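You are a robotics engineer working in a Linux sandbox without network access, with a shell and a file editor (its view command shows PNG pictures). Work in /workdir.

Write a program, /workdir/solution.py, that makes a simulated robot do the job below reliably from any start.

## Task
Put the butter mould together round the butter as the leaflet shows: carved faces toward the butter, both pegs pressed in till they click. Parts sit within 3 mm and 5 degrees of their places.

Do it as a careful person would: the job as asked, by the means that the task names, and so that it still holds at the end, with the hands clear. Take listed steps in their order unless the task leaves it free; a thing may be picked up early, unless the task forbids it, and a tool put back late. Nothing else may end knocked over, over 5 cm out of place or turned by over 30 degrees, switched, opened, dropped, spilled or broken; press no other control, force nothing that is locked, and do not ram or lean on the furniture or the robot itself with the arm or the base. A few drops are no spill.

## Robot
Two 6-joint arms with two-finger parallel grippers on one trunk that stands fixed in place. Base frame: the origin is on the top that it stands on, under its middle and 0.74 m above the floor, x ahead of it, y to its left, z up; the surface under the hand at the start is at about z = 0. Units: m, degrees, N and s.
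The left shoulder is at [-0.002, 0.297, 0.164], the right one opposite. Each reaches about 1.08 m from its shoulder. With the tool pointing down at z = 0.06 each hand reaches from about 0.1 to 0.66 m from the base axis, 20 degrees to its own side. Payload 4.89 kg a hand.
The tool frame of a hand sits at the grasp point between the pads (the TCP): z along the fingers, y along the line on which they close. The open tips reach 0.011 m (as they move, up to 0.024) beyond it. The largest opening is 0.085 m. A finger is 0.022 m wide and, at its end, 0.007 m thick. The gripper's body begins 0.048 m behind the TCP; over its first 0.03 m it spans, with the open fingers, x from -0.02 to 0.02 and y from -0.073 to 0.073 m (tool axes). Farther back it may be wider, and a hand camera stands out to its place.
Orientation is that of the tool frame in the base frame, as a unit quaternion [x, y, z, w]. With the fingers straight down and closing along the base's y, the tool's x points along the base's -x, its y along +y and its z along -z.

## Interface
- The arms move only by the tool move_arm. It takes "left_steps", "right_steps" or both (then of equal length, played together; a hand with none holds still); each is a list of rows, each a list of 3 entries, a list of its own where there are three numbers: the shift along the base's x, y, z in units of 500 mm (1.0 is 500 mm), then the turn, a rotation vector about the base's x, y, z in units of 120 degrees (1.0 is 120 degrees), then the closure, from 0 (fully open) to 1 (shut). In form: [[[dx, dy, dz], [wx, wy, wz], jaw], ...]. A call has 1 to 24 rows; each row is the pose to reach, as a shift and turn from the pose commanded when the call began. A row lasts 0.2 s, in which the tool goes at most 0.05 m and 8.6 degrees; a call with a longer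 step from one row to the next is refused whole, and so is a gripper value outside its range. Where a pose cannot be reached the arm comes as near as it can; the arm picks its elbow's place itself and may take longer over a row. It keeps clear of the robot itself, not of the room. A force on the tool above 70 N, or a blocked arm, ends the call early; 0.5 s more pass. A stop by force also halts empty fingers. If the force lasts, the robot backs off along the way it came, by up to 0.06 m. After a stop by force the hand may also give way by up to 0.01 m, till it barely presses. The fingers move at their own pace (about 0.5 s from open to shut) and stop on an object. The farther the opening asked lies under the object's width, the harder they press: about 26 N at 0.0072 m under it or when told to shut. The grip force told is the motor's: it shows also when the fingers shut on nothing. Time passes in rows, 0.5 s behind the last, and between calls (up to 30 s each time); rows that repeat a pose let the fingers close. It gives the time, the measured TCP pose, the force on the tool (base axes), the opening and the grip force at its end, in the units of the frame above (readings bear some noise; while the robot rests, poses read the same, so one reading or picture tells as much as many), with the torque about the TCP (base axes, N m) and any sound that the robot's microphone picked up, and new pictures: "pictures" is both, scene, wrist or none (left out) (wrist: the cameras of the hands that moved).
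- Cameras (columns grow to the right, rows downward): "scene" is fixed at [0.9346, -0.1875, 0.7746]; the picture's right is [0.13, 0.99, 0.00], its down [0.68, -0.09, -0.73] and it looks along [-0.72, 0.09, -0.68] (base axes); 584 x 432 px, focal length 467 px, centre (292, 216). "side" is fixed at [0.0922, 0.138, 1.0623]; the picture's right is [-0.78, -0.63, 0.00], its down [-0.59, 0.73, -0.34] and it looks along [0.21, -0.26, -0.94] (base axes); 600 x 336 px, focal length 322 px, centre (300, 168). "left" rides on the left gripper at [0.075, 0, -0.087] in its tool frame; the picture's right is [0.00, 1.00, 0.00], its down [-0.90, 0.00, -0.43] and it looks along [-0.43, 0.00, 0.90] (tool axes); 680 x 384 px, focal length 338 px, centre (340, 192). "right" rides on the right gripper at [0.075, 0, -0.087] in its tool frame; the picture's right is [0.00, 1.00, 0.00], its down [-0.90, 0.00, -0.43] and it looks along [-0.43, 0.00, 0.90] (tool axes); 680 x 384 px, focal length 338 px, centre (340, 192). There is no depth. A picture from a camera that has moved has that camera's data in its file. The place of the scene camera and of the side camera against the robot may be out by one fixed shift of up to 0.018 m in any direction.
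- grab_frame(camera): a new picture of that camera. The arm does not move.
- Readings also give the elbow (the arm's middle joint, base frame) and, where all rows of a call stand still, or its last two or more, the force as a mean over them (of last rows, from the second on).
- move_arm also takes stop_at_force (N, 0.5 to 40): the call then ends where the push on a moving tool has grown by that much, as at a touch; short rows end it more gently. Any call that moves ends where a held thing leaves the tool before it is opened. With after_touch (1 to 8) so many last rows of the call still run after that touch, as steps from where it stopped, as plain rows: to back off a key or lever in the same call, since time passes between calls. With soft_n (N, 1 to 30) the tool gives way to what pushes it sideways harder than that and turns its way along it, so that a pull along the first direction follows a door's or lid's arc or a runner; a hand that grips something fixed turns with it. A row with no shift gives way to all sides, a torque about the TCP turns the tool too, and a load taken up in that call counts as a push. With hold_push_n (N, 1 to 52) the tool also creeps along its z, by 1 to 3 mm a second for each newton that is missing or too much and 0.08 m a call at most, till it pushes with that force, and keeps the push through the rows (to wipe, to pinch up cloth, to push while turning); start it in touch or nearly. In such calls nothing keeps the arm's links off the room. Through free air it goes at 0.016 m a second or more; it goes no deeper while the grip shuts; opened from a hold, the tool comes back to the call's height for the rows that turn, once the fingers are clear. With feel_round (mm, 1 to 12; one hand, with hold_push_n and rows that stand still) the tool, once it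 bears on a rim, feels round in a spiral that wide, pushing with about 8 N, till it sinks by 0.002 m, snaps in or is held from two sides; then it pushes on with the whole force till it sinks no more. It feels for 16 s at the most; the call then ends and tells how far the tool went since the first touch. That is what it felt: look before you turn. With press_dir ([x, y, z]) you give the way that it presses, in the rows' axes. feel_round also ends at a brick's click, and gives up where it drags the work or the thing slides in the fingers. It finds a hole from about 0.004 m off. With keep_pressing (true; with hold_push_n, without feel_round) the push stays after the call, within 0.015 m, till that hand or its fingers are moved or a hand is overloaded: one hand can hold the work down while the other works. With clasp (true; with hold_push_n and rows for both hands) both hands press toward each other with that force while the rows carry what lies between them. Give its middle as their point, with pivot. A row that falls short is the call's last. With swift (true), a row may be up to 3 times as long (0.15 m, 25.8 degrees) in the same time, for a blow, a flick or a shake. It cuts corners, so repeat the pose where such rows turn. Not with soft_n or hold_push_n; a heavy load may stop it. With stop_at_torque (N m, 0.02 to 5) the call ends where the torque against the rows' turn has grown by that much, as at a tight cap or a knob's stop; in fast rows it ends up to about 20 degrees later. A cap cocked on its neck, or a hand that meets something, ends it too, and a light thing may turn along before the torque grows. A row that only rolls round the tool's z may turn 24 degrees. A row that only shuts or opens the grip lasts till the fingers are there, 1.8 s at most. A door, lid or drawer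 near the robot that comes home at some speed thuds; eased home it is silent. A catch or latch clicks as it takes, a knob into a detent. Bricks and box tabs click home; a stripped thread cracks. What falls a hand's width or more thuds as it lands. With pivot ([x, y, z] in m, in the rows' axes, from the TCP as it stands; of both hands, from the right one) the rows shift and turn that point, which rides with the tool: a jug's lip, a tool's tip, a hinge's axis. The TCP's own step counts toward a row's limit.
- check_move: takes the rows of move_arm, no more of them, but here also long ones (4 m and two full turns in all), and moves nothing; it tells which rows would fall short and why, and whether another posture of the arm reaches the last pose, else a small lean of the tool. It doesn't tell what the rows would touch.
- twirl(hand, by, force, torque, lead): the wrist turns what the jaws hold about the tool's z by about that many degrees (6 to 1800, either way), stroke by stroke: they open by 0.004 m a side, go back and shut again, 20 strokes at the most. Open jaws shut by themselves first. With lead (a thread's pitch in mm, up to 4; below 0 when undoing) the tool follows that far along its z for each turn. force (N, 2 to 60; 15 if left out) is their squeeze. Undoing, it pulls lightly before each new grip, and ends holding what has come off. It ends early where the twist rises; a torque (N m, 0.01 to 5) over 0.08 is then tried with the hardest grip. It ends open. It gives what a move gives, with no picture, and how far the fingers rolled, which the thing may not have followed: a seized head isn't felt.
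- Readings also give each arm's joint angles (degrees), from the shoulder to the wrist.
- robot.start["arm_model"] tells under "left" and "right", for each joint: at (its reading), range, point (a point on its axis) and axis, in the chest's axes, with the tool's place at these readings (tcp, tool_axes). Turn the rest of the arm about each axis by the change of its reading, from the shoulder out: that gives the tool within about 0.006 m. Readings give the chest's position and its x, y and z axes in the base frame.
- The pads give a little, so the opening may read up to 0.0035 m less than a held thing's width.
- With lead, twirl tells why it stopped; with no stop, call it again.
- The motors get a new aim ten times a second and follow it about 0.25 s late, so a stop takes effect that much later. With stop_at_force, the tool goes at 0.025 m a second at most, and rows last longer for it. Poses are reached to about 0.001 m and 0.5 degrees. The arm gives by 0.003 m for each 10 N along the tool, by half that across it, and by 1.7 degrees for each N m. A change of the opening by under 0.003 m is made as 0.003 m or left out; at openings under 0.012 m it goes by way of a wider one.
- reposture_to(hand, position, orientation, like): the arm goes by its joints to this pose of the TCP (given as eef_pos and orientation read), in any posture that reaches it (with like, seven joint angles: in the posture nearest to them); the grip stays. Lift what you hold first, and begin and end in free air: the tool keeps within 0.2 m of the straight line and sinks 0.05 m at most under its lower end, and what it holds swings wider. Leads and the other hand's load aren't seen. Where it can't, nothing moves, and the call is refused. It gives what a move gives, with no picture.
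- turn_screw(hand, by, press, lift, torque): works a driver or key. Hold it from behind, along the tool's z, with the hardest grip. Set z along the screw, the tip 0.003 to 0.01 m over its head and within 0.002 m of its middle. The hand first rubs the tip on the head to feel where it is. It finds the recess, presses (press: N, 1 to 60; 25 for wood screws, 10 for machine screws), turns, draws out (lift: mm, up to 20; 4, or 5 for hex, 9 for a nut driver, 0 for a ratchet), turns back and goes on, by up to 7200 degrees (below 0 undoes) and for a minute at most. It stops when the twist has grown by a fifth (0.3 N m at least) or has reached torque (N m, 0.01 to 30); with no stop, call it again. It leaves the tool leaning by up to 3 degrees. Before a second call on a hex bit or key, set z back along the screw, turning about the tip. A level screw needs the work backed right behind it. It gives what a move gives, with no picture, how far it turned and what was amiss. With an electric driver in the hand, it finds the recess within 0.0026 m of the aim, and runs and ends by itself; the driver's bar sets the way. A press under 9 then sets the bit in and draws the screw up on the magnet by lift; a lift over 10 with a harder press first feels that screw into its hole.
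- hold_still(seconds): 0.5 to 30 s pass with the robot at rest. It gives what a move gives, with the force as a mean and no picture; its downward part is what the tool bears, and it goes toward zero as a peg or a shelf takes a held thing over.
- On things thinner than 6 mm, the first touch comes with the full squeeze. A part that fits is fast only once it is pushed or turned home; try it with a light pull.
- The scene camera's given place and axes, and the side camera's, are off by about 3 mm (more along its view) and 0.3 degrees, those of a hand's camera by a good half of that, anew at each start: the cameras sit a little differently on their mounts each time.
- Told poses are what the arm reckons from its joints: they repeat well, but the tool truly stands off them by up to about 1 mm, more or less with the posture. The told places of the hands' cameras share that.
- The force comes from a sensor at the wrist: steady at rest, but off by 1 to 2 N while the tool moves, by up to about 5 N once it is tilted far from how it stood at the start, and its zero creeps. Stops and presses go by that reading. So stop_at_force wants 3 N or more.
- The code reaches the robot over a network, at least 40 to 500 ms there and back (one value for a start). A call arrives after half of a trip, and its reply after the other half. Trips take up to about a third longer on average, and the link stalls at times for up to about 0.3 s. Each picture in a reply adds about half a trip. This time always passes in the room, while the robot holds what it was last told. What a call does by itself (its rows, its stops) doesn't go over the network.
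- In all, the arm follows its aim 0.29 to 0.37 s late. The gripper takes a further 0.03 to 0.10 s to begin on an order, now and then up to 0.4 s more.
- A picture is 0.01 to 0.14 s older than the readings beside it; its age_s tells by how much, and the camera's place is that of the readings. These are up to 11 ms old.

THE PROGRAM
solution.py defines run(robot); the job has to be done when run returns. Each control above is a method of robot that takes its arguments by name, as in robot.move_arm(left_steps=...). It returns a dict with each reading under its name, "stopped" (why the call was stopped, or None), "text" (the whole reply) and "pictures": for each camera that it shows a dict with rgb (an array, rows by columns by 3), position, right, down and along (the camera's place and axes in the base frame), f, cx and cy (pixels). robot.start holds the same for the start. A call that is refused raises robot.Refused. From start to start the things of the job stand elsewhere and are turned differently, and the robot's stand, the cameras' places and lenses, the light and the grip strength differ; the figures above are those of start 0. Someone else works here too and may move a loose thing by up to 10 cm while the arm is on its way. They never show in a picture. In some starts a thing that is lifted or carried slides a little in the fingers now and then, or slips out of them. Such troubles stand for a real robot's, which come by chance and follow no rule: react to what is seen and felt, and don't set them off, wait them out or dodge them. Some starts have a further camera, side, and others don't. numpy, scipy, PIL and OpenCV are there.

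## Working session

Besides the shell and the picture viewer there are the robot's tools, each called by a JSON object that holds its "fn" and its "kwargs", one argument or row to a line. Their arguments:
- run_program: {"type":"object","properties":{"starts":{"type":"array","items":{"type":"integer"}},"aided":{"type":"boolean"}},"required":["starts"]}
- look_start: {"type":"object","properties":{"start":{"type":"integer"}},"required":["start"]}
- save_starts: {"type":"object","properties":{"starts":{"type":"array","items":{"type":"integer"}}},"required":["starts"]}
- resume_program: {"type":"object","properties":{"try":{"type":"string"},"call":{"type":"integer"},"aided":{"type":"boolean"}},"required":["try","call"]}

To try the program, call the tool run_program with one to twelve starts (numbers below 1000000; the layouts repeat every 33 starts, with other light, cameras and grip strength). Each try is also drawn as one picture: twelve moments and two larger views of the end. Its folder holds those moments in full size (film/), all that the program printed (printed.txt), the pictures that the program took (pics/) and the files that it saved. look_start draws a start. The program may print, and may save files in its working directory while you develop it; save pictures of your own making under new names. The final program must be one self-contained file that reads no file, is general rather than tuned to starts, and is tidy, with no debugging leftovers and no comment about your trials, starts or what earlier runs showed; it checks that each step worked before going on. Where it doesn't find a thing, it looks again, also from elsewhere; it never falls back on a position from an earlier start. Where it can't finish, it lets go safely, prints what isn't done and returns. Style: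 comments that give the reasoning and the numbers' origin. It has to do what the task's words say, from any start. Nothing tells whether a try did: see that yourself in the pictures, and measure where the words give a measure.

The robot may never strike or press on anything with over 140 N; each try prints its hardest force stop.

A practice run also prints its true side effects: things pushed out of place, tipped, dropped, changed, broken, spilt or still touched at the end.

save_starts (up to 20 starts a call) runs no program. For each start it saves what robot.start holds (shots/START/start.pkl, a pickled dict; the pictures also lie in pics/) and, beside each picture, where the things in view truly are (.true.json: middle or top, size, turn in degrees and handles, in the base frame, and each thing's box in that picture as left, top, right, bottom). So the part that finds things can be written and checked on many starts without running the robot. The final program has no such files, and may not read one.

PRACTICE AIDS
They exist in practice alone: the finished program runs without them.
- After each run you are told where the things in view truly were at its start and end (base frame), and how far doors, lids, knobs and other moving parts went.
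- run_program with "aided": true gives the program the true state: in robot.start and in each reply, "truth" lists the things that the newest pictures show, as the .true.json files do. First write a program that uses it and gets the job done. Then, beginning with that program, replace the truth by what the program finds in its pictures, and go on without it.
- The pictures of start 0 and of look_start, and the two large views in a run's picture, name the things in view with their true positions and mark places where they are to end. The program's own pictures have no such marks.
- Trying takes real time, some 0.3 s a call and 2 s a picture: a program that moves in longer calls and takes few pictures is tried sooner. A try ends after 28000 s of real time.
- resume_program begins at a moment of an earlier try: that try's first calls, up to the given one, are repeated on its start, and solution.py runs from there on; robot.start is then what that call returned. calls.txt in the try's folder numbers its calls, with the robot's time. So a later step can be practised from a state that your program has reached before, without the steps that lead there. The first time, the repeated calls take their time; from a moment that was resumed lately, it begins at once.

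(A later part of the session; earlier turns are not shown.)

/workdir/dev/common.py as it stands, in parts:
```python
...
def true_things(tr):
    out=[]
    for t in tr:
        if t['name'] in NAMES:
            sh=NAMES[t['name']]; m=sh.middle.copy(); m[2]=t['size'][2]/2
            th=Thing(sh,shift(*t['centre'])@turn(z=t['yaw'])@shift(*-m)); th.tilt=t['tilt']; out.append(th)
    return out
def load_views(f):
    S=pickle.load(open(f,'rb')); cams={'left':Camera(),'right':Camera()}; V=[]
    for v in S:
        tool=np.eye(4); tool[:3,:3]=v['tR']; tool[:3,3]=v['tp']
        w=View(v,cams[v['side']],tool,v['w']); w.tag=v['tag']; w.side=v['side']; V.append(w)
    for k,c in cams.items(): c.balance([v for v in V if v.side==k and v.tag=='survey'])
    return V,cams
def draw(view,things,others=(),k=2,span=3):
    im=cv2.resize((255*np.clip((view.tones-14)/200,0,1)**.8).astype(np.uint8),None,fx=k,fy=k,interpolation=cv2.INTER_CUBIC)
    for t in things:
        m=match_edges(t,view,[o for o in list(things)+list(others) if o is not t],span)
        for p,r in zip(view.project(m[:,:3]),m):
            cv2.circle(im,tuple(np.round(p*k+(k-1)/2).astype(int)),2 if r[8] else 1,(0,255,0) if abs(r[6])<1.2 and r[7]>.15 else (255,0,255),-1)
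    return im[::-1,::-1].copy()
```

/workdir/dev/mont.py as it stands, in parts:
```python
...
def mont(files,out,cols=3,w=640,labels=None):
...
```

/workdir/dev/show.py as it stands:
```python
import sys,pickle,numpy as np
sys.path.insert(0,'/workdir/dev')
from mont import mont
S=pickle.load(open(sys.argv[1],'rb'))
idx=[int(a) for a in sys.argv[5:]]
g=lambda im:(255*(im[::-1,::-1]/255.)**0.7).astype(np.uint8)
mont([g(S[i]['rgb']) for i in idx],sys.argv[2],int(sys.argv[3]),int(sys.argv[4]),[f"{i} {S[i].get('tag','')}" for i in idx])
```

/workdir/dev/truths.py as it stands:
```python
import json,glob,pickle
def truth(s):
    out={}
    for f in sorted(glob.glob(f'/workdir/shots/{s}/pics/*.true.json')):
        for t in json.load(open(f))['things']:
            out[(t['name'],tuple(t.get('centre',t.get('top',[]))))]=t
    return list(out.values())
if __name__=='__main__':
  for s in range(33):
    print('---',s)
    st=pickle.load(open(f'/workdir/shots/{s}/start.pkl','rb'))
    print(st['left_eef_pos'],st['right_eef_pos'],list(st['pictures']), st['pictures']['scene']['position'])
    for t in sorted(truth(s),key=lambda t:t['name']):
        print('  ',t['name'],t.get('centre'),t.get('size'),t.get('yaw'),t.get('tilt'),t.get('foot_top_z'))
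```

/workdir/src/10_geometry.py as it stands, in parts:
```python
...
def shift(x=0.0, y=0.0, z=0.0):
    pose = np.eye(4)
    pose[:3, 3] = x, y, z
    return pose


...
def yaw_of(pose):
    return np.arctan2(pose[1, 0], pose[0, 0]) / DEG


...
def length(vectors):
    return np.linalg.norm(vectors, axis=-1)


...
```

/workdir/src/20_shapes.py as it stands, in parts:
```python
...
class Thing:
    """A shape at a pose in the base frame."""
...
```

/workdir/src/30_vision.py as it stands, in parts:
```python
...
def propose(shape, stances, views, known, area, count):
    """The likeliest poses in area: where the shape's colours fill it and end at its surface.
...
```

```bash
cd /workdir && cat src/30_vision.py && cat dev/common.py && cat dev/t_survey.py && cat dev/kin.py && cat dev/base0.py
```

```text
# ------------------------------------------------------------------------------------------------
# Seeing. Only the hand cameras are used: they come close, and they share the hand's own error.
# ------------------------------------------------------------------------------------------------

BOARD_TOP = 12 * MM
WORK_AREA = (0.06, 0.56, -0.66, 0.46)       # x from, to, y from, to: what the hands can get over

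# In log(value + 14) of an sRGB picture a change of exposure or white balance is a mere offset.
TOE = 14.0
# Each material in the plane (log R/G, log G/B) of a balanced picture, from pixel statistics:
# hue (degrees), spread across it, saturation and its spread, log R and its spread.
MATERIALS = {DARK: (35, 0.026, 0.25, 0.055, 4.00, 0.26),
             CHERRY: (29, 0.040, 0.46, 0.080, 4.48, 0.30),
             PALE: (60, 0.020, 0.31, 0.070, 4.60, 0.34),
             YELLOW: (79, 0.025, 0.46, 0.060, 4.80, 0.30),
             RED: (8, 0.040, 0.62, 0.120, 4.46, 0.26),
             BLUE: (-141, 0.030, 0.20, 0.050, 4.08, 0.28),
             TABLE: (46, 0.016, 0.21, 0.040, 4.86, 0.20),
             BLACK: (20, 0.040, 0.02, 0.050, 4.00, 0.70)}


def sample(image, pixels):
    """The image's values at these (column, row) positions, interpolated."""
    flat = np.asarray(pixels, np.float32).reshape(len(pixels), -1, 2)
    values = cv2.remap(image, flat, None, cv2.INTER_LINEAR, borderMode=cv2.BORDER_REPLICATE)
    return values.reshape(pixels.shape[:-1] + image.shape[2:])


class Camera:
    """What is learnt about one hand camera: its colour balance and its error on the mount."""

    def __init__(self):
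        self.gain = np.ones(3, np.float32)
        self.mount = np.eye(4)

    def balance(self, views):
        """The blue board and the wooden top fill the work area; half-way between them lies grey."""
        x, y = np.mgrid[0.10:0.50:0.005, -0.60:0.40:0.005]
        ground = np.c_[x.ravel(), y.ravel(), np.zeros(x.size)]
        logs = []
        for view in views:
            pixels = view.project(ground)
            logs.append(np.log(sample(view.rgb, pixels[view.shows(pixels)]) + TOE))
        logs = np.vstack(logs)
        warmth = logs[:, 0] - logs[:, 2]
        warm = warmth > np.percentile(warmth, [10, 85]).mean()
        grey = (np.median(logs[~warm], 0) + np.percentile(logs[warm], 62, axis=0)) / 2
        self.gain = (89 / np.exp(grey)).astype(np.float32)


class View:
    """One picture of a hand camera."""

    def __init__(self, picture, camera, tool, opening):
        self.camera, self.tool = camera, tool
        self.rgb = cv2.GaussianBlur(np.asarray(picture["rgb"], np.float32), (0, 0), 0.6)
        self.told = shift(*picture["position"])
        self.told[:3, :3] = np.transpose([picture["right"], picture["down"], picture["along"]])
        self.focal = picture["f"]
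        self.centre = np.array([picture["cx"], picture["cy"]]) - 0.5
        self.free = 1 - self.mask([Thing(make_gripper(opening, margin=1), tool)])
        self.free[:3] = self.free[-3:] = self.free[:, :3] = self.free[:, -3:] = 0

    @property
    def pose(self):
        return self.told @ self.camera.mount

    @property
    def eye(self):
        return self.pose[:3, 3]

    @cached_property
    def tones(self):
        return (self.rgb + TOE) * self.camera.gain

    @cached_property
    def belief(self):
        """For each material, the probability that a pixel shows it."""
        red, green, blue = cv2.split(np.log(cv2.GaussianBlur(self.tones, (0, 0), 0.8)))
        odds = []
        for hue, across, saturation, along, light, spread in MATERIALS.values():
            c, s = float(np.cos(hue * DEG)), float(np.sin(hue * DEG))
            misfit = (((c * (green - blue) - s * (red - green)) / across) ** 2
                      + ((c * (red - green) + s * (green - blue) - saturation) / along) ** 2
                      + ((red - light) / spread) ** 2)
            odds.append((1 + misfit / 9) ** -6 / (across * along * spread))     # Student's t
        total = sum(odds) + 0.3             # leaves room for colours that are none of these
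        return [each / total for each in odds]

    def project(self, points):
        seen = apply(inverse(self.pose), points)
        return seen[..., :2] / np.maximum(seen[..., 2:], 0.005) * self.focal + self.centre

    def rays(self, pixels):
        seen = np.c_[(pixels - self.centre) / self.focal, np.ones(len(pixels))]
        return unit(seen @ self.pose[:3, :3].T)

    def shows(self, pixels):
        """Whether these pixels are in the picture and not covered by the fingers."""
        return sample(self.free, pixels) > 0.99

    def mask(self, things):
        covered = np.zeros(self.rgb.shape[:2], np.float32)
        for thing in things:
            for hull in thing.shape.hulls:
                pixels = self.project(apply(thing.pose, hull)).round().astype(np.int32)
                cv2.fillConvexPoly(covered, cv2.convexHull(pixels), 1)
        return covered


def match_edges(thing, view, others, span):
    """Looks for the thing's visible edges within span pixels of where they should be.

    Gives a row for each edge point: the point, pixels across the edge for each metre that the
    point moves, the offset of the edge found, a weight, and whether it is part of the outline.
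    """
    eye = view.eye
    points, ways = thing.shape.edges(apply(inverse(thing.pose), eye))
    points, ways = apply(thing.pose, points), ways @ thing.pose[:3, :3].T
    pixels = view.project(points)
    along = unit(view.project(points + 0.1 * MM * ways) - pixels)
    across = along[:, ::-1] * [-1, 1]
    keep = view.shows(pixels + 2 * across) & view.shows(pixels - 2 * across)
    points, pixels, along, across = points[keep], pixels[keep], along[keep], across[keep]

    # A ray to the point and one to either side tell whether it is hidden, and what meets there.
    probes = np.vstack([pixels, pixels - 1.5 * across, pixels + 1.5 * across])
    depth, index, colour, normal = (a.reshape(3, len(pixels), *a.shape[1:])
                                    for a in cast([thing, *others], eye, view.rays(probes)))
    depth, far = np.minimum(depth, 9.0), length(points - eye)
    outline = colour[1] != colour[2]
    crease = ((normal[1] * normal[2]).sum(1) < 0.8) | (abs(depth[1] - depth[2]) > 5 * MM)
    covered = ((index[1:] > 0) & (depth[1:] < far - 3 * MM)).any(0)
    keep = (depth[0] > far - 0.5 * MM) & ~covered & (index[1:] == 0).any(0)
    keep &= outline | (crease & (span <= 4))        # creases are only told apart from close by
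    if not keep.any():
        return np.zeros((0, 9))
    first = index[1] == 0
    own = np.where(first, colour[1], colour[2])[keep]
    across = np.where(first[:, None], across, -across)[keep]        # now it points outward
    points, pixels, along, outline = points[keep], pixels[keep], along[keep], outline[keep]

    offsets = np.arange(-span - 2.5, span + 2.6, 0.5)
    line = pixels[:, None] + across[:, None] * offsets[:, None]
    tones = sum(sample(view.tones, line + k * along[:, None]) for k in (-1.5, 0, 1.5)) / 3
    mean = tones.mean(1, keepdims=True)
    step = (tones[:, 6:-4] - tones[:, 4:-6]) / length(mean)[..., None]
    # Shadows and grain change the brightness only, so an outline goes mostly by the change of tint.
    brighter = (step * unit(mean)).sum(2)
    strength = np.sqrt(length(step) ** 2 - np.where(outline, 0.9, 0.8)[:, None] * brighter ** 2)
    trust = np.full(strength.shape, 0.4)
    for tint in np.unique(own[outline]):
        rows = outline & (own == tint)
        belief = sample(view.belief[tint], line[rows])
        trust[rows] = (0.2 + 0.8 * belief[:, :-10]) * (1 - 0.8 * belief[:, 10:])

    offsets = offsets[5:-5]
    score = np.sqrt(strength) * trust * np.exp(-(offsets / span) ** 2)
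    peaks = (strength[:, 1:-1] > strength[:, :-2]) & (strength[:, 1:-1] >= strength[:, 2:])
    rows, best = np.arange(len(points)), (score[:, 1:-1] * peaks).argmax(1) + 1
    before, at, after = (strength[rows, best + k] for k in (-1, 0, 1))
    offset = offsets[best] + np.clip((after - before) / (2 * at - before - after + 1e-9), -1, 1) / 4
    weight = peaks.any(1) * trust[rows, best] * np.clip(at / 0.025 - 0.2, 0, 1)
    lever = np.stack([((view.project(points + 0.01 * MM * axis) - pixels) * across).sum(1)
                      for axis in np.eye(3)], 1) / (0.01 * MM)
    return np.c_[points, lever, offset, weight, outline]


def levers(matches, frame):
    """How the matches move with a shift (mm) and a turn (degrees) in the axes of frame."""
    arm, lever, axes = matches[:, :3] - frame[:3, 3], matches[:, 3:6], frame[:3, :3]
    return np.c_[lever @ axes * MM, np.cross(arm, lever) @ axes * DEG]


def nudge(change):
    return shift(*change[:3] * MM) @ turn(*change[3:])


def robust_step(jacobian, matches, span, stiffness, so_far):
    """One least squares step that ignores stray matches; stiffness pulls so_far back to zero."""
    step = np.zeros(len(so_far))
    for scale in (1.0, 0.6, 0.4, 0.3):
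        left = matches[:, 6] - jacobian @ step
        weight = matches[:, 7] / (1 + (left / (scale * span)) ** 2) ** 2 * (2 / span) ** 2
        normal = jacobian.T @ (jacobian * weight[:, None]) + np.diag(stiffness)
        step = np.linalg.solve(normal, jacobian.T @ (weight * matches[:, 6]) - stiffness * so_far)
    return step


class Sighting(Thing):
    """A thing at a pose, with how well the pictures bear that out."""

    def __init__(self, shape, pose, views, others):
        super().__init__(shape, pose)
        matches = np.vstack([match_edges(self, view, others, 4) for view in views])
        hits = np.minimum(1, matches[:, 7] / 0.35) * np.exp(-(matches[:, 6] / 1.5) ** 2)
        counts = np.where(matches[:, 8] > 0, 1, 0.15)
        self.seen = counts.sum()
        self.edge_share = hits @ counts / (self.seen + 3)
        self.colour_share = self.check_colours(views, others)

    def check_colours(self, views, others):
        """The share of it that has the right colour; a small red ledge counts as much as the rest."""
        points, distance, _ = self.shape.cloud
        points = apply(self.pose, points[distance < -0.8 * MM][:900])
        beliefs = {}
        for view in views:
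            pixels = view.project(points)
            pixels = pixels[view.shows(pixels)]
            _, index, colour, _ = cast([self, *others], view.eye, view.rays(pixels))
            for tint in np.unique(colour[index == 0]):
                spots = pixels[(index == 0) & (colour == tint)]
                beliefs.setdefault(tint, []).extend(sample(view.belief[tint], spots))
        counts = [min(len(each), 25) for each in beliefs.values()]
        return np.dot([np.mean(each) for each in beliefs.values()], counts) / (sum(counts) + 1e-9)

    @property
    def quality(self):
        return self.edge_share * min(1.0, self.colour_share / 0.7)


def fit(thing, views, others, slack, spans=(10, 6, 4, 3, 2), frame=None):
    """Moves the thing onto its edges in the views.

    slack says how far off it may well be: shifts (mm) and turns (degrees) in the axes of frame,
    which by default are the base's axes at its middle.
    """
    frame = shift(*thing.middle) if frame is None else frame
    within = inverse(frame) @ thing.pose
    change, stiffness = np.zeros(6), 1 / np.square(slack, dtype=float)
    for span in spans:
        moved = Thing(thing.shape, frame @ nudge(change) @ within)
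        matches = np.vstack([match_edges(moved, view, others, span) for view in views])
        jacobian = levers(matches, frame @ shift(*change[:3] * MM))
        change += robust_step(jacobian, matches, span, stiffness, change)
    return Sighting(thing.shape, frame @ nudge(change) @ within, views, others)


def calibrate(camera, views, things, others):
    """Finds the camera's mount error: the one with which views from all sides agree on the things."""
    # The mount is good to about 2 mm and 0.2 degrees; what stands on the board is level and at
    # its height, which fixes the one direction that turning the hand does not reveal.
    slack = [2, 2, 3, 0.2, 0.2, 0.2] + [4, 4, 0.3, 0.1, 0.1, 2] * len(things)
    change, stiffness = np.zeros(len(slack)), 1 / np.square(slack)
    frames = [shift(*thing.middle) for thing in things]
    within = [inverse(frame) @ thing.pose for frame, thing in zip(frames, things)]
    camera.mount = np.eye(4)
    for span in (10, 6, 4, 3, 2, 2):
        blocks, found = [], []
        for view, (k, thing) in itertools.product(views, enumerate(things)):
            matches = match_edges(thing, view, [t for t in things + others if t is not thing], span)
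            block = np.zeros((len(matches), len(slack)))
            block[:, :6] = -levers(matches, view.pose)
            block[:, 6 * k + 6:6 * k + 12] = levers(matches, frames[k])
            blocks.append(block)
            found.append(matches)
        change += robust_step(np.vstack(blocks), np.vstack(found), span, stiffness, change)
        camera.mount = nudge(change[:6])
        for k, thing in enumerate(things):
            thing.pose = frames[k] @ nudge(change[6 * k + 6:6 * k + 12]) @ within[k]


def propose(shape, stances, views, known, area, count):
    """The likeliest poses in area: where the shape's colours fill it and end at its surface.

    stances are the ways in which it may rest, as poses over the origin.
    """
    cell, pad = 4 * MM, 32
    xs = np.arange(area[0] - pad * cell, area[1] + pad * cell, cell)
    ys = np.arange(area[2] - pad * cell, area[3] + pad * cell, cell)
    ground = np.stack([*np.meshgrid(xs, ys, indexing="ij"), np.zeros((len(xs), len(ys)))], 2)
    unexplained = [view.free * (1 - cv2.dilate(view.mask(known), np.ones((5, 5)))) for view in views]
    layers = {}

    def layer(tint, level):
        """How much the views agree on this colour, over the whole area at one height."""
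        if (tint, level) not in layers:
            total, seen = 0.0, 0.3
            for view, usable in zip(views, unexplained):
                pixels = view.project(ground + [0, 0, level * cell])
                weight = sample(usable, pixels)
                total, seen = total + weight * sample(view.belief[tint], pixels), seen + weight
            layers[tint, level] = total / seen
        return layers[tint, level]

    points, distance, colours = shape.cloud
    inside = [np.flatnonzero((distance < -1.5 * MM) & (colours == tint))[:70 if k == 0 else 20]
              for k, tint in enumerate(dict.fromkeys(shape.colours))]
    inside, around = np.concatenate(inside), np.flatnonzero(abs(distance - 10 * MM) < 3 * MM)[:110]
    chosen = np.r_[inside, around]
    votes = np.r_[np.full(len(inside), 1 / len(inside)), np.full(len(around), -1 / len(around))]

    found = []
    for stance, yaw in itertools.product(stances, range(0, 360, 12)):
        pose = turn(z=yaw) @ stance
        score = np.zeros((len(xs) - 2 * pad, len(ys) - 2 * pad), np.float32)
        cells = np.round(apply(pose, points[chosen]) / cell).astype(int)
        for (i, j, level), tint, vote in zip(cells, colours[chosen], votes.tolist()):
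            score += vote * layer(tint, level)[pad + i:i - pad, pad + j:j - pad]
        for _ in range(3):
            i, j = np.unravel_index(score.argmax(), score.shape)
            found.append((score[i, j], Thing(shape, shift(xs[pad + i], ys[pad + j]) @ pose)))
            score[max(0, i - 8):i + 9, max(0, j - 8):j + 9] = -1
    best = []
    for score, thing in sorted(found, key=lambda entry: -entry[0]):
        if len(best) < count and score > 0.1 and not any(
                is_near(thing, other.pose, 20 * MM, 30) for other in best):
            best.append(thing)
    return best


def misfit(thing, pose):
    """How far (m, degrees) the thing is from pose, allowing for its symmetry."""
    shape = thing.shape
    apart = length(thing.middle - apply(pose, shape.middle))
    if shape is PEG:
        return apart, angle_between(thing.pose[:3, 2], pose[:3, 2])
    return apart, min(length(turn_of(inverse(pose @ same) @ thing.pose)) for same in shape.alike)


def is_near(thing, pose, distance, angle):
    apart, turned = misfit(thing, pose)
    return apart <= distance and turned <= angle

import sys,glob,pickle,json,os
sys.path.insert(0,'/workdir/dev')
from mont import mont
from truths import truth
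for f in sorted(glob.glob('/workdir/src/*.py')): exec(compile(open(f).read(),f,'exec'))
np.set_printoptions(precision=2,suppress=True,linewidth=170)
NAMES={'carved rosette block':BLOCK,'cold butter pat':BUTTER,'wide mould side':WIDE,'narrow mould side':NARROW,'mould hoop':HOOP,'butter plunger':PLUNGER,'locking peg':PEG,'butter mould foot':FOOT}
def true_things(tr):
    out=[]
    for t in tr:
        if t['name'] in NAMES:
            sh=NAMES[t['name']]; m=sh.middle.copy(); m[2]=t['size'][2]/2
            th=Thing(sh,shift(*t['centre'])@turn(z=t['yaw'])@shift(*-m)); th.tilt=t['tilt']; out.append(th)
    return out
def load_views(f):
    S=pickle.load(open(f,'rb')); cams={'left':Camera(),'right':Camera()}; V=[]
    for v in S:
        tool=np.eye(4); tool[:3,:3]=v['tR']; tool[:3,3]=v['tp']
        w=View(v,cams[v['side']],tool,v['w']); w.tag=v['tag']; w.side=v['side']; V.append(w)
    for k,c in cams.items(): c.balance([v for v in V if v.side==k and v.tag=='survey'])
    return V,cams
def draw(view,things,others=(),k=2,span=3):
    im=cv2.resize((255*np.clip((view.tones-14)/200,0,1)**.8).astype(np.uint8),None,fx=k,fy=k,interpolation=cv2.INTER_CUBIC)
    for t in things:
        m=match_edges(t,view,[o for o in list(things)+list(others) if o is not t],span)
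        for p,r in zip(view.project(m[:,:3]),m):
            cv2.circle(im,tuple(np.round(p*k+(k-1)/2).astype(int)),2 if r[8] else 1,(0,255,0) if abs(r[6])<1.2 and r[7]>.15 else (255,0,255),-1)
    return im[::-1,::-1].copy()
exec(open('/workdir/dev/common.py').read())
import time
for s in sys.argv[1:]:
    V,cams=load_views(f'runs/005_start{s}/shots.pkl'); T=true_things(truth(int(s))); SV=V[:6]; known=[]; t0=time.time(); line=[]
    for sh in (FOOT,HOOP,PLUNGER,BUTTER,PEG,PEG,WIDE,WIDE,BLOCK,NARROW,NARROW):
        c=propose(sh,[shift(z=BOARD_TOP)],SV,known,WORK_AREA,4)
        slack=(10,10,.5,.5,.5,15) if sh in (FOOT,PEG,WIDE,NARROW) else (10,10,4,12,12,15)
        f=sorted([fit(t,SV,known+([Thing(HOLDERS[sh],t.pose)] if sh in HOLDERS else []),slack,(12,10,6,4,3)) for t in c],key=lambda f:-f.quality)
        b=f[0]; known.append(b)
        if sh in HOLDERS: known.append(Thing(HOLDERS[sh],b.pose))
        e=min((misfit(b,t.pose)+(t.tilt,) for t in T if t.shape is sh))
        wrong=max([x.quality for x in f if not any(is_near(x,t.pose,.012,30) for t in T if t.shape is sh)]+[0])
        line.append(f'{sh.name[:4]} {b.quality:.2f}/{wrong:.2f} {e[0]*1000:.0f} {e[1]-e[2]:.0f}')
    print(s,'|'.join(line),round(time.time()-t0))
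import numpy as np, pickle
from scipy.spatial.transform import Rotation as Rot
from scipy.optimize import least_squares
st=pickle.load(open('/workdir/shots/0/start.pkl','rb'))
def fk(side,q,st=st):
    m=st['arm_model'][side]; c=np.array(st['chest position'])
    R=np.eye(3); t=np.zeros(3); pts=[]
    for i in range(7):
        p=np.array(m['point'][i]); pts.append(R@p+t+c)
        if i==2: continue
        r=Rot.from_rotvec(np.array(m['axis'][i])*np.radians(q[i]-m['at'][i])).as_matrix()
        t=t+R@(p-r@p); R=R@r
    return R@np.array(m['tcp'])+t+c, R@np.array(m['tool_axes']).T, np.array(pts)
def ik(side,p,R,q0=None):
    m=st['arm_model'][side]; idx=[0,1,3,4,5,6]
    rg=np.array(m['range'])[idx]
    def f(x):
        q=np.zeros(7); q[idx]=x
        a,B,_=fk(side,q)
        return np.r_[a-p,0.2*Rot.from_matrix(B@R.T).as_rotvec()]
    r=least_squares(f,np.array(m['at'] if q0 is None else q0)[idx],bounds=(rg[:,0],rg[:,1]))
    q=np.zeros(7); q[idx]=r.x
    return q,np.linalg.norm(r.fun)
if __name__=='__main__':
    D=np.diag([-1.,1,-1])
    np.set_printoptions(precision=1,suppress=True)
    for p in [(0.15,-0.311,0.04),(0.181,-0.357,0.04),(0.22,-0.36,0.04),(0.271,-0.435,0.04),(0.297,-0.492,0.04),(0.271,-0.375,0.04),(0.271,-0.375,0.2),(0.34,-0.315,0.1),(0.34,-0.415,0.1),(0.448,-0.415,0.1),(0.448,-0.315,0.1),(0.35,-0.135,0.1),(0.448,0.065,0.1),(0.363,0.125,0.1),(0.2,0.18,0.02),(0.136,0.117,0.02),(0.15,-0.09,0.06)]:
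        print(p,*[(s,)+(lambda r:(r[0],round(r[1]*1000,1)))(ik(s,np.array(p),D)) for s in ('left','right')],sep='\n    ')
    for s in range(33):
        x=pickle.load(open(f'/workdir/shots/{s}/start.pkl','rb'))
        print(s,x['chest position'],x['arm_model']['left']['point'][0],x['left_orientation'],x['right_orientation'],x['left_joint angles'],x['right_joint angles'])
import numpy as np, pickle
from scipy.spatial.transform import Rotation as Rot
DOWN=np.diag([-1.,1,-1])
def Rz(d): return Rot.from_euler('z',d,degrees=True).as_matrix()
def Ry(d): return Rot.from_euler('y',d,degrees=True).as_matrix()
def Rx(d): return Rot.from_euler('x',d,degrees=True).as_matrix()
CAM=np.array([.075,0,-.087]); ALONG=np.array([-.4305,0,.9026])
SHOTS=[]
class Arm:
    def __init__(s,robot,side):
        s.r=robot; s.side=side; s.take(robot.start); s.p=s.mp.copy(); s.R=s.mR.copy(); s.jaw=0.
    def take(s,rep):
        s.rep=rep; s.mp=np.array(rep[s.side+'_eef_pos']); s.mR=Rot.from_quat(rep[s.side+'_orientation']).as_matrix()
        s.f=np.array(rep[s.side+'_force']); s.w=rep[s.side+'_grip_width']
    def rows(s,poses,**kw):
        for i in range(0,len(poses),24):
            ch=poses[i:i+24]
            rows=[[list((p-s.p)/.5),list(Rot.from_matrix(R@s.R.T).as_rotvec(degrees=True)/120),float(j)] for p,R,j in ch]
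            rep=s.r.move_arm(**{s.side+'_steps':rows},**kw); s.take(rep)
            s.p,s.R,s.jaw=ch[-1]
            if not rep['stopped'] and (np.linalg.norm(s.p-s.mp)>.004 or Rot.from_matrix(s.mR@s.R.T).magnitude()>.03):
                print('SHORT',s.p,s.mp,[l for l in rep['text'].split('\n') if not l.startswith(('left_','right_','chest'))],[k for k in rep]); s.p=s.mp.copy(); s.R=s.mR.copy(); break
            if rep['stopped']:
                print('STOP',rep['stopped']); s.p=s.mp.copy(); break
        return rep
    def go(s,p,R=None,step=.04,turn=7.,jaw=None,**kw):
        p=np.array(p,float); R=s.R if R is None else R
        rv=Rot.from_matrix(R@s.R.T).as_rotvec()
        n=int(max(1,np.ceil(np.linalg.norm(p-s.p)/step),np.ceil(np.degrees(np.linalg.norm(rv))/turn)))
        j=s.jaw if jaw is None else jaw
        return s.rows([(s.p+(p-s.p)*k/n,Rot.from_rotvec(rv*k/n).as_matrix()@s.R,j) for k in range(1,n+1)],**kw)
    def shot(s,tag=''):
        rep=s.r.grab_frame(camera=s.side)
        pic=dict(rep['pictures'][s.side]); pic.update(tag=tag,side=s.side,tp=s.mp,tR=s.mR,cp=s.p,cR=s.R,truth=rep.get('truth'),w=s.w)
        SHOTS.append(pic)
        print(len(SHOTS)-1,tag,np.round((s.mp-s.p)*1000,1),np.round(Rot.from_matrix(s.mR@s.R.T).as_rotvec(degrees=True),2),s.rep[s.side+'_joint angles'],s.f,s.rep['time'])
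        return rep
    def look(s,t,yaw,dist,lean=0,tag=''):
        R=Rz(yaw)@Ry(-lean)@DOWN
        p=np.array(t)-R@ALONG*dist-R@CAM
        s.go(p,R); return s.shot(tag)
def dump(): pickle.dump(SHOTS,open('shots.pkl','wb'))
```

View /workdir/start0/pics/000_scene.png

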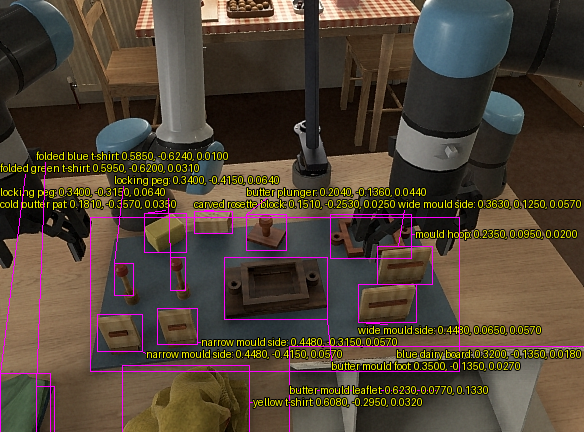

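```bash
cd /workdir && python - <<'E'
import re
p='src/30_vision.py'; s=open(p).read()
s=s.replace("""    cell, pad = 4 * MM, 32
""","""    cell = 4 * MM
    pad = int((length(shape.corners).max() + 30 * MM) / cell)
""")
s=s.replace("""    flat = np.asarray(pixels, np.float32).reshape(len(pixels), -1, 2)
""","""    if not len(pixels):
        return np.zeros(pixels.shape[:-1] + image.shape[2:], np.float32)
    flat = np.asarray(pixels, np.float32).reshape(len(pixels), -1, 2)
""")
open(p,'w').write(s)
E
OMP_NUM_THREADS=1 python dev/t_survey.py 0 2
```

```text
0 foot 0.68/0.46 2 0|hoop 0.83/0.24 2 0|plun 0.80/0.35 3 0|butt 0.64/0.48 4 3|peg 0.64/0.21 0 0|peg 0.62/0.21 0 0|wide 0.67/0.25 2 1|wide 0.59/0.25 2 0|rose 0.56/0.27 3 2|narr 0.75/0.39 0 1|narr 0.74/0.38 0 0 8
2 foot 0.59/0.35 3 0|hoop 0.76/0.16 4 0|plun 0.74/0.36 4 -0|butt 0.53/0.35 3 5|peg 0.56/0.19 2 0|peg 0.20/0.20 110 0|wide 0.59/0.26 2 0|wide 0.37/0.24 8 10|rose 0.58/0.30 3 1|narr 0.54/0.40 4 11|narr 0.67/0.40 1 0 8
```

```bash
cd /workdir && (OMP_NUM_THREADS=1 python dev/t_survey.py 4 9 16 19 20 > /tmp/a.txt 2>&1 & OMP_NUM_THREADS=1 python dev/t_survey.py 22 28 30 32 29 > /tmp/b.txt 2>&1; wait; cat /tmp/a.txt /tmp/b.txt); cat dev/truths.py; cat dev/mont.py
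```

```text
4 foot 0.72/0.47 3 0|hoop 0.86/0.21 3 0|plun 0.66/0.29 2 1|butt 0.67/0.35 1 2|peg 0.61/0.22 3 0|peg 0.60/0.22 1 0|wide 0.78/0.34 4 0|wide 0.39/0.39 8 180|rose 0.58/0.27 1 1|narr 0.61/0.35 6 11|narr 0.60/0.33 5 11 8
9 foot 0.81/0.58 1 0|hoop 0.89/0.15 2 0|plun 0.83/0.39 2 0|butt 0.65/0.34 1 4|peg 0.80/0.24 1 0|peg 0.80/0.24 1 0|wide 0.64/0.37 2 0|wide 0.39/0.37 6 8|rose 0.29/0.29 371 46|narr 0.80/0.43 1 0|narr 0.26/0.26 415 83 8
16 foot 0.68/0.40 1 0|hoop 0.79/0.16 1 0|plun 0.88/0.40 2 1|butt 0.69/0.44 3 1|peg 0.80/0.25 2 0|peg 0.75/0.25 2 0|wide 0.70/0.33 1 0|wide 0.58/0.25 1 1|rose 0.36/0.36 13 75|narr 0.73/0.38 2 0|narr 0.65/0.37 4 11 8
19 foot 0.69/0.44 3 1|hoop 0.80/0.16 2 2|plun 0.79/0.41 3 1|butt 0.71/0.26 5 2|peg 0.69/0.24 2 0|peg 0.69/0.24 2 0|wide 0.55/0.28 2 0|wide 0.61/0.28 2 0|rose 0.79/0.28 3 2|narr 0.79/0.42 2 0|narr 0.76/0.40 2 0 8
20 foot 0.80/0.51 1 0|hoop 0.92/0.18 3 0|plun 0.87/0.37 2 0|butt 0.69/0.31 2 5|peg 0.77/0.27 2 0|peg 0.76/0.27 1 0|wide 0.68/0.27 1 0|wide 0.78/0.20 1 0|rose 0.74/0.30 2 1|narr 0.81/0.44 2 0|narr 0.80/0.43 2 0 8
22 foot 0.68/0.44 1 1|hoop 0.66/0.19 3 2|plun 0.57/0.34 2 5|butt 0.62/0.24 2 8|peg 0.72/0.23 2 0|peg 0.67/0.23 1 0|wide 0.64/0.27 3 0|wide 0.71/0.12 2 1|rose 0.25/0.25 389 63|narr 0.75/0.39 2 0|narr 0.18/0.18 351 76 8
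28 foot 0.54/0.39 1 1|hoop 0.68/0.17 1 0|plun 0.70/0.40 1 1|butt 0.65/0.32 1 3|peg 0.56/0.24 4 0|peg 0.55/0.24 3 0|wide 0.58/0.32 2 0|wide 0.32/0.32 15 11|rose 0.70/0.27 3 1|narr 0.73/0.38 4 2|narr 0.73/0.38 4 0 8
30 foot 0.74/0.47 2 0|hoop 0.80/0.18 2 1|plun 0.84/0.37 2 1|butt 0.70/0.31 3 2|peg 0.74/0.23 2 0|peg 0.23/0.23 486 0|wide 0.73/0.32 1 1|wide 0.71/0.36 2 0|rose 0.76/0.27 2 1|narr 0.70/0.42 1 0|narr 0.69/0.40 1 1 7
32 foot 0.81/0.54 2 0|hoop 0.86/0.21 1 0|plun 0.82/0.39 2 -1|butt 0.73/0.24 4 1|peg 0.78/0.23 3 0|peg 0.77/0.23 2 0|wide 0.75/0.30 0 0|wide 0.37/0.35 7 7|rose 0.59/0.31 2 1|narr 0.77/0.45 3 1|narr 0.77/0.41 3 0 8
29 foot 0.76/0.48 0 0|hoop 0.90/0.19 1 0|plun 0.87/0.41 1 0|butt 0.69/0.50 1 4|peg 0.80/0.20 0 0|peg 0.70/0.26 1 0|wide 0.82/0.41 1 0|wide 0.73/0.23 0 1|rose 0.83/0.35 0 1|narr 0.77/0.44 2 0|narr 0.75/0.30 2 0 8
import json,glob,pickle
def truth(s):
    out={}
    for f in sorted(glob.glob(f'/workdir/shots/{s}/pics/*.true.json')):
        for t in json.load(open(f))['things']:
            out[(t['name'],tuple(t.get('centre',t.get('top',[]))))]=t
    return list(out.values())
if __name__=='__main__':
  for s in range(33):
    print('---',s)
    st=pickle.load(open(f'/workdir/shots/{s}/start.pkl','rb'))
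    print(st['left_eef_pos'],st['right_eef_pos'],list(st['pictures']), st['pictures']['scene']['position'])
    for t in sorted(truth(s),key=lambda t:t['name']):
        print('  ',t['name'],t.get('centre'),t.get('size'),t.get('yaw'),t.get('tilt'),t.get('foot_top_z'))
import sys
from PIL import Image, ImageDraw
def mont(files,out,cols=3,w=640,labels=None):
    ims=[Image.open(f).convert('RGB') if isinstance(f,str) else Image.fromarray(f) for f in files]
    ims=[i.resize((w,int(i.height*w/i.width)),Image.LANCZOS) for i in ims]
    h=max(i.height for i in ims); rows=(len(ims)+cols-1)//cols
    M=Image.new('RGB',(w*cols,h*rows))
    for k,i in enumerate(ims):
        M.paste(i,((k%cols)*w,(k//cols)*h))
        l=labels[k] if labels else (files[k][-40:] if isinstance(files[k],str) else str(k))
        ImageDraw.Draw(M).text(((k%cols)*w+3,(k//cols)*h+3),l,fill=(255,255,0))
    M.save(out)
if __name__=='__main__':
    mont(sys.argv[4:],sys.argv[1],int(sys.argv[2]),int(sys.argv[3]))
```

```bash
cd /workdir && python dev/show.py runs/005_start2/shots.pkl /tmp/m.png 2 680 0 1 2 3 4 5
```

```text
(no output)
```

View /tmp/m.png

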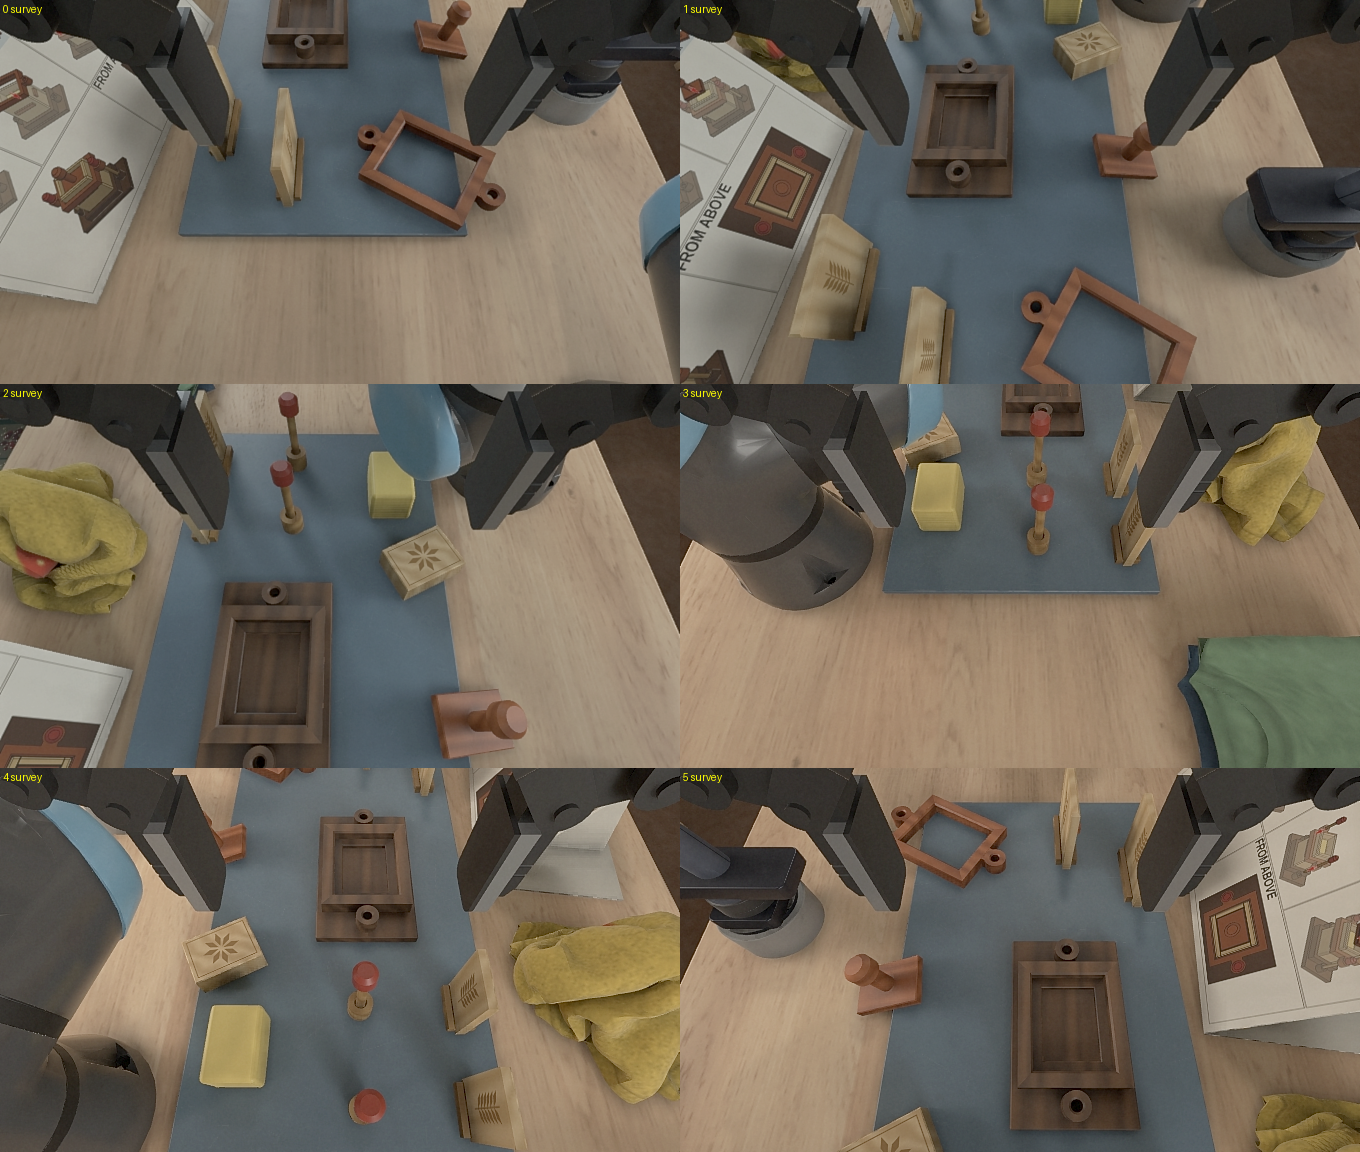

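```bash
cd /workdir && cat > /tmp/t.py <<'E'
exec(open('/workdir/dev/common.py').read())
for s,sh,idx in ((2,PEG,1),(2,WIDE,1),(4,NARROW,0),(9,BLOCK,0),(22,BLOCK,0),(16,BLOCK,0)):
    V,cams=load_views(f'runs/005_start{s}/shots.pkl'); T=true_things(truth(int(s))); SV=V[:6]
    known=[t for t in T if t.shape in (FOOT,HOOP,PLUNGER,BUTTER)]
    if sh is not PEG: known+=[t for t in T if t.shape is PEG]+[Thing(HOLDERS[PEG],t.pose) for t in T if t.shape is PEG]
    if sh in (BLOCK,NARROW): known+=[t for t in T if t.shape is WIDE]+[Thing(HOLDERS[WIDE],t.pose) for t in T if t.shape is WIDE]
    c=propose(sh,[shift(z=BOARD_TOP)],SV,known,WORK_AREA,6)
    print(s,sh.name,[(t.middle*1000,round(yaw_of(t.pose)),t.tilt) for t in T if t.shape is sh])
    slack=(10,10,.5,.5,.5,15) if sh in (FOOT,PEG,WIDE,NARROW) else (10,10,4,12,12,15)
    for t in c:
        f=fit(t,SV,known+([Thing(HOLDERS[sh],t.pose)] if sh in HOLDERS else []),slack,(12,10,6,4,3))
        g=fit(t,SV,known,slack,(12,10,6,4,3))
        print('  ',t.middle*1000,round(yaw_of(t.pose)),'->',f.middle*1000,round(yaw_of(f.pose)),round(f.edge_share,2),round(f.colour_share,2),'|',g.middle*1000,round(yaw_of(g.pose)),round(g.quality,2))
E
OMP_NUM_THREADS=1 python /tmp/t.py
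```

```text
2 peg [(array([ 340. , -315. ,   64.5]), -90, 0), (array([ 340. , -415. ,   64.5]), -90, 0)]
   [ 340.  -320.    64.5] 144 -> [ 341.14 -313.88   64.36] 144 0.56 0.81 | [ 340.79 -314.36   64.43] 144 0.46
   [ 444.  -392.    64.5] -168 -> [ 444.89 -390.33   64.51] -168 0.27 0.46 | [ 444.98 -390.28   64.52] -168 0.26
   [360.   84.   64.5] -36 -> [358.76  81.05  64.52] -36 0.17 0.41 | [357.6   81.68  64.54] -36 0.17
   [448.  108.   64.5] 144 -> [444.98 109.65  64.45] 144 0.33 0.41 | [445.13 109.78  64.47] 144 0.25
   [ 440.  -340.    64.5] 12 -> [ 447.75 -337.75   64.47] 12 0.31 0.45 | [ 447.52 -337.9    64.49] 12 0.23
   [444.   20.   64.5] -48 -> [441.03  22.31  64.52] -48 0.31 0.38 | [441.88  21.64  64.56] -48 0.19
2 wide side [(array([448.,  65.,  57.]), -90, 0), (array([363., 125.,  57.]), -90, 0)]
   [357.17 124.3   57.  ] 84 -> [355.47 126.35  57.02] 90 0.47 0.39 | [355.59 126.25  57.03] 90 0.26
   [362.83 127.7   57.  ] -96 -> [361.07 126.47  57.06] -90 0.59 0.74 | [361.22 126.34  57.06] -90 0.55
   [ 441.29 -319.12   57.  ] 72 -> [ 438.84 -329.62   57.  ] 80 0.29 0.32 | [ 435.14 -335.88   57.  ] 82 0.14
   [442.71  83.12  57.  ] -108 -> [443.55  71.38  56.98] -100 0.37 0.76 | [443.22  71.72  57.  ] -100 0.36
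   [ 446.71 -312.88   57.  ] -108 -> [ 451.01 -299.99   57.01] -103 0.28 0.53 | [ 448.04 -303.09   56.99] -105 0.22
   [437.29  76.88  57.  ] 72 -> [439.78  66.84  57.04] 89 0.49 0.4 | [439.49  66.99  57.11] 90 0.26
4 narrow side [(array([ 448., -315.,   57.]), -90, 0), (array([ 448., -415.,   57.]), -90, 0)]
   [ 442.83 -316.3    57.  ] -96 -> [ 442.61 -314.35   57.01] -101 0.6 0.86 | [ 440.85 -316.44   57.  ] -101 0.55
   [ 437.17 -315.7    57.  ] 84 -> [ 437.1  -313.22   57.03] 79 0.52 0.45 | [ 435.15 -315.49   57.02] 79 0.31
   [ 442.71 -412.88   57.  ] -108 -> [ 442.3  -414.91   56.98] -101 0.61 0.86 | [ 442.3  -414.92   56.98] -101 0.59
   [ 441.17 -411.7    57.  ] 84 -> [ 439.79 -414.23   57.03] 86 0.57 0.44 | [ 436.87 -413.78   56.99] 79 0.32
   [ 433.88 -326.09   57.  ] 48 -> [ 431.81 -326.18   57.01] 56 0.36 0.39 | [ 431.91 -326.02   57.02] 56 0.18
   [ 438.47 -422.57   57.  ] -60 -> [ 436.03 -416.76   56.98] -72 0.42 0.73 | [ 434.23 -417.24   57.04] -68 0.25
9 rosette block [(array([ 149., -216.,   25.]), -165, 14)]
   [ 460. -412.   27.] -96 -> [ 466.74 -408.38   26.3 ] -105 0.36 0.57 | [ 466.74 -408.38   26.3 ] -105 0.29
   [ 456. -408.   27.] 48 -> [ 463.39 -404.23   26.99] 31 0.21 0.58 | [ 463.39 -404.23   26.99] 31 0.17
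   [ 456. -416.   27.] 120 -> [ 463.08 -418.17   27.24] 109 0.37 0.55 | [ 463.08 -418.17   27.24] 109 0.29
   [ 452. -408.   27.] 12 -> [ 469.37 -405.58   27.58] 16 0.34 0.55 | [ 469.37 -405.58   27.58] 16 0.27
   [ 448. -316.   27.] 96 -> [ 457.97 -324.67   28.94] 91 0.33 0.48 | [ 457.97 -324.67   28.94] 91 0.22
   [ 452. -312.   27.] 36 -> [ 455.86 -305.02   31.55] 34 0.2 0.5 | [ 455.86 -305.02   31.55] 34 0.14
22 rosette block [(array([ 148., -191.,   25.]), 31, 13)]
   [ 460. -416.   27.] -84 -> [ 463.99 -418.05   26.62] -73 0.34 0.52 | [ 463.99 -418.05   26.62] -73 0.25
   [ 456. -408.   27.] 60 -> [ 459.24 -408.49   28.55] 64 0.29 0.56 | [ 459.24 -408.49   28.55] 64 0.23
   [ 456. -408.   27.] 24 -> [ 468.63 -406.08   27.07] 16 0.32 0.51 | [ 468.63 -406.08   27.07] 16 0.23
   [ 452. -312.   27.] 84 -> [ 457.51 -305.13   29.78] 89 0.28 0.49 | [ 457.51 -305.13   29.78] 89 0.19
   [ 156. -192.   27.] -156 -> [ 148.38 -191.82   25.05] -152 0.49 0.51 | [ 148.38 -191.82   25.05] -152 0.36
   [ 452. -308.   27.] 36 -> [ 458.24 -304.02   29.87] 33 0.24 0.48 | [ 458.24 -304.02   29.87] 33 0.17
16 rosette block [(array([ 154., -121.,   26.]), -161, 16)]
   [ 460. -356.   27.] 96 -> [ 461.11 -353.79   24.9 ] 93 0.35 0.68 | [ 461.11 -353.79   24.9 ] 93 0.34
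   [ 464. -356.   27.] 60 -> [ 466.28 -357.5    24.74] 72 0.26 0.69 | [ 466.28 -357.5    24.74] 72 0.26
   [ 168. -116.   27.] -72 -> [ 160.64 -110.15   27.19] -72 0.44 0.59 | [ 160.64 -110.15   27.19] -72 0.37
   [ 456. -364.   27.] 24 -> [ 466.13 -358.14   28.6 ] 20 0.28 0.64 | [ 466.13 -358.14   28.6 ] 20 0.25
   [ 160. -120.   27.] -168 -> [ 155.01 -122.43   25.27] -161 0.72 0.65 | [ 155.01 -122.43   25.27] -161 0.66
   [ 160. -124.   27.] -132 -> [ 155.   -122.42   25.25] -161 0.72 0.64 | [ 155.   -122.42   25.25] -161 0.66
```

```bash
cd /workdir && python - <<'E'
import pickle,numpy as np
st=pickle.load(open('shots/0/start.pkl','rb'))
print(list(st))
for s in ('left','right'):
    m=st['arm_model'][s]
    for k,v in m.items(): print(s,k,v)
print(st['text'][-600:] if 'text' in st else '')
E
cat > /tmp/t.py <<'E'
exec(open('/workdir/dev/common.py').read())
ims=[]
for s,ks in ((9,(2,4)),(22,(2,4))):
    V,cams=load_views(f'runs/005_start{s}/shots.pkl')
    for k in ks:
        v=V[k]; ims.append(draw(v,[],k=1)); b=v.belief
        ims.append((np.dstack([b[PALE],b[PALE]*.5+b[YELLOW]*.5+b[DARK]*.4,b[TABLE]])*255).astype(np.uint8)[::-1,::-1].copy())
mont(ims,'/tmp/m.png',2,560)
E
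python /tmp/t.py
```

```text
['stopped', 'text', 'time', 'left_eef_pos', 'left_orientation', 'left_force', 'left_ft_torque', 'left_grip_width', 'left_finger_force', 'left_joint angles', 'left_elbow', 'right_eef_pos', 'right_orientation', 'right_force', 'right_ft_torque', 'right_grip_width', 'right_finger_force', 'right_joint angles', 'right_elbow', 'chest position', 'chest axes', 'pictures', 'arm_model']
left at [26.65, 18.64, 0.0, 69.58, 88.19, 90.0, 26.65]
left range [[-170.0, 170.0], [-95.0, 112.0], [0.0, 0.0], [2.0, 164.0], [-66.0, 273.0], [-170.0, 170.0], [-175.0, 175.0]]
left point [[0.06, 0.42, 0.0], [-0.0019, 0.2967, 0.0], [-0.0019, 0.2967, 0.0], [0.1782, 0.3528, 0.4027], [0.5284, 0.1771, 0.4149], [0.4715, 0.0636, 0.4149], [0.5608, 0.0188, 0.3149]]
left axis [[0.0, 0.0, -1.0], [0.4485, 0.8938, 0.0], [0.0, 0.0, 0.0], [0.4485, 0.8938, 0.0], [-0.4485, -0.8938, 0.0], [0.8938, -0.4485, -0.0006], [0.0005, -0.0003, 1.0]]
left slides [False, False, False, False, False, False, False]
left tcp [0.5607, 0.0188, 0.1728]
left tool_axes [[-1.0, 0.0, 0.0005], [0.0, 1.0, 0.0003], [-0.0005, 0.0003, -1.0]]
right at [-22.99, -12.52, 0.0, 107.14, 94.64, 90.0, -22.98]
right range [[-170.0, 170.0], [-95.0, 112.0], [0.0, 0.0], [2.0, 164.0], [-66.0, 273.0], [-170.0, 170.0], [-175.0, 175.0]]
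right point [[0.06, -0.42, 0.0], [0.1139, -0.293, 0.0], [0.1139, -0.293, 0.0], [-0.0221, -0.3776, 0.4149], [0.3376, -0.5302, 0.3834], [0.3872, -0.4133, 0.3834], [0.4793, -0.4523, 0.2834]]
right axis [[0.0, 0.0, 1.0], [0.3906, 0.9206, 0.0], [0.0, 0.0, 0.0], [0.3906, 0.9206, 0.0], [-0.3906, -0.9206, 0.0], [-0.9206, 0.3906, -0.0004], [0.0004, -0.0001, -1.0]]
right slides [False, False, False, False, False, False, False]
right tcp [0.4793, -0.4524, 0.1414]
right tool_axes [[-1.0, 0.0003, -0.0004], [0.0003, 1.0, -0.0001], [0.0004, -0.0001, -1.0]]
t_force: [0.0, 0.0, 0.0]
left_ft_torque: [0.0, 0.0, 0.0]
left_grip_width: 0.0852
left_finger_force: 0.1
left_joint angles: [26.6, 18.6, 0.0, 69.6, 88.2, 90.0, 26.6]
left_elbow: [0.1781, 0.3531, 0.5671]
right_eef_pos: [0.4794, -0.4521, 0.3053]
right_orientation: [0.0, 1.0, 0.0, 0.0]
right_force: [0.0, 0.0, 0.0]
right_ft_torque: [0.0, 0.0, 0.0]
right_grip_width: 0.0852
right_finger_force: 0.1
right_joint angles: [-23.0, -12.5, 0.0, 107.1, 94.6, 90.0, -23.0]
right_elbow: [-0.022, -0.378, 0.5791]
chest position: [0.0001, -0.0, 0.1639]
chest axes: [[1.0, 0.0, 0.0], [0.0, 1.0, 0.0], [0.0, 0.0, 1.0]]
```

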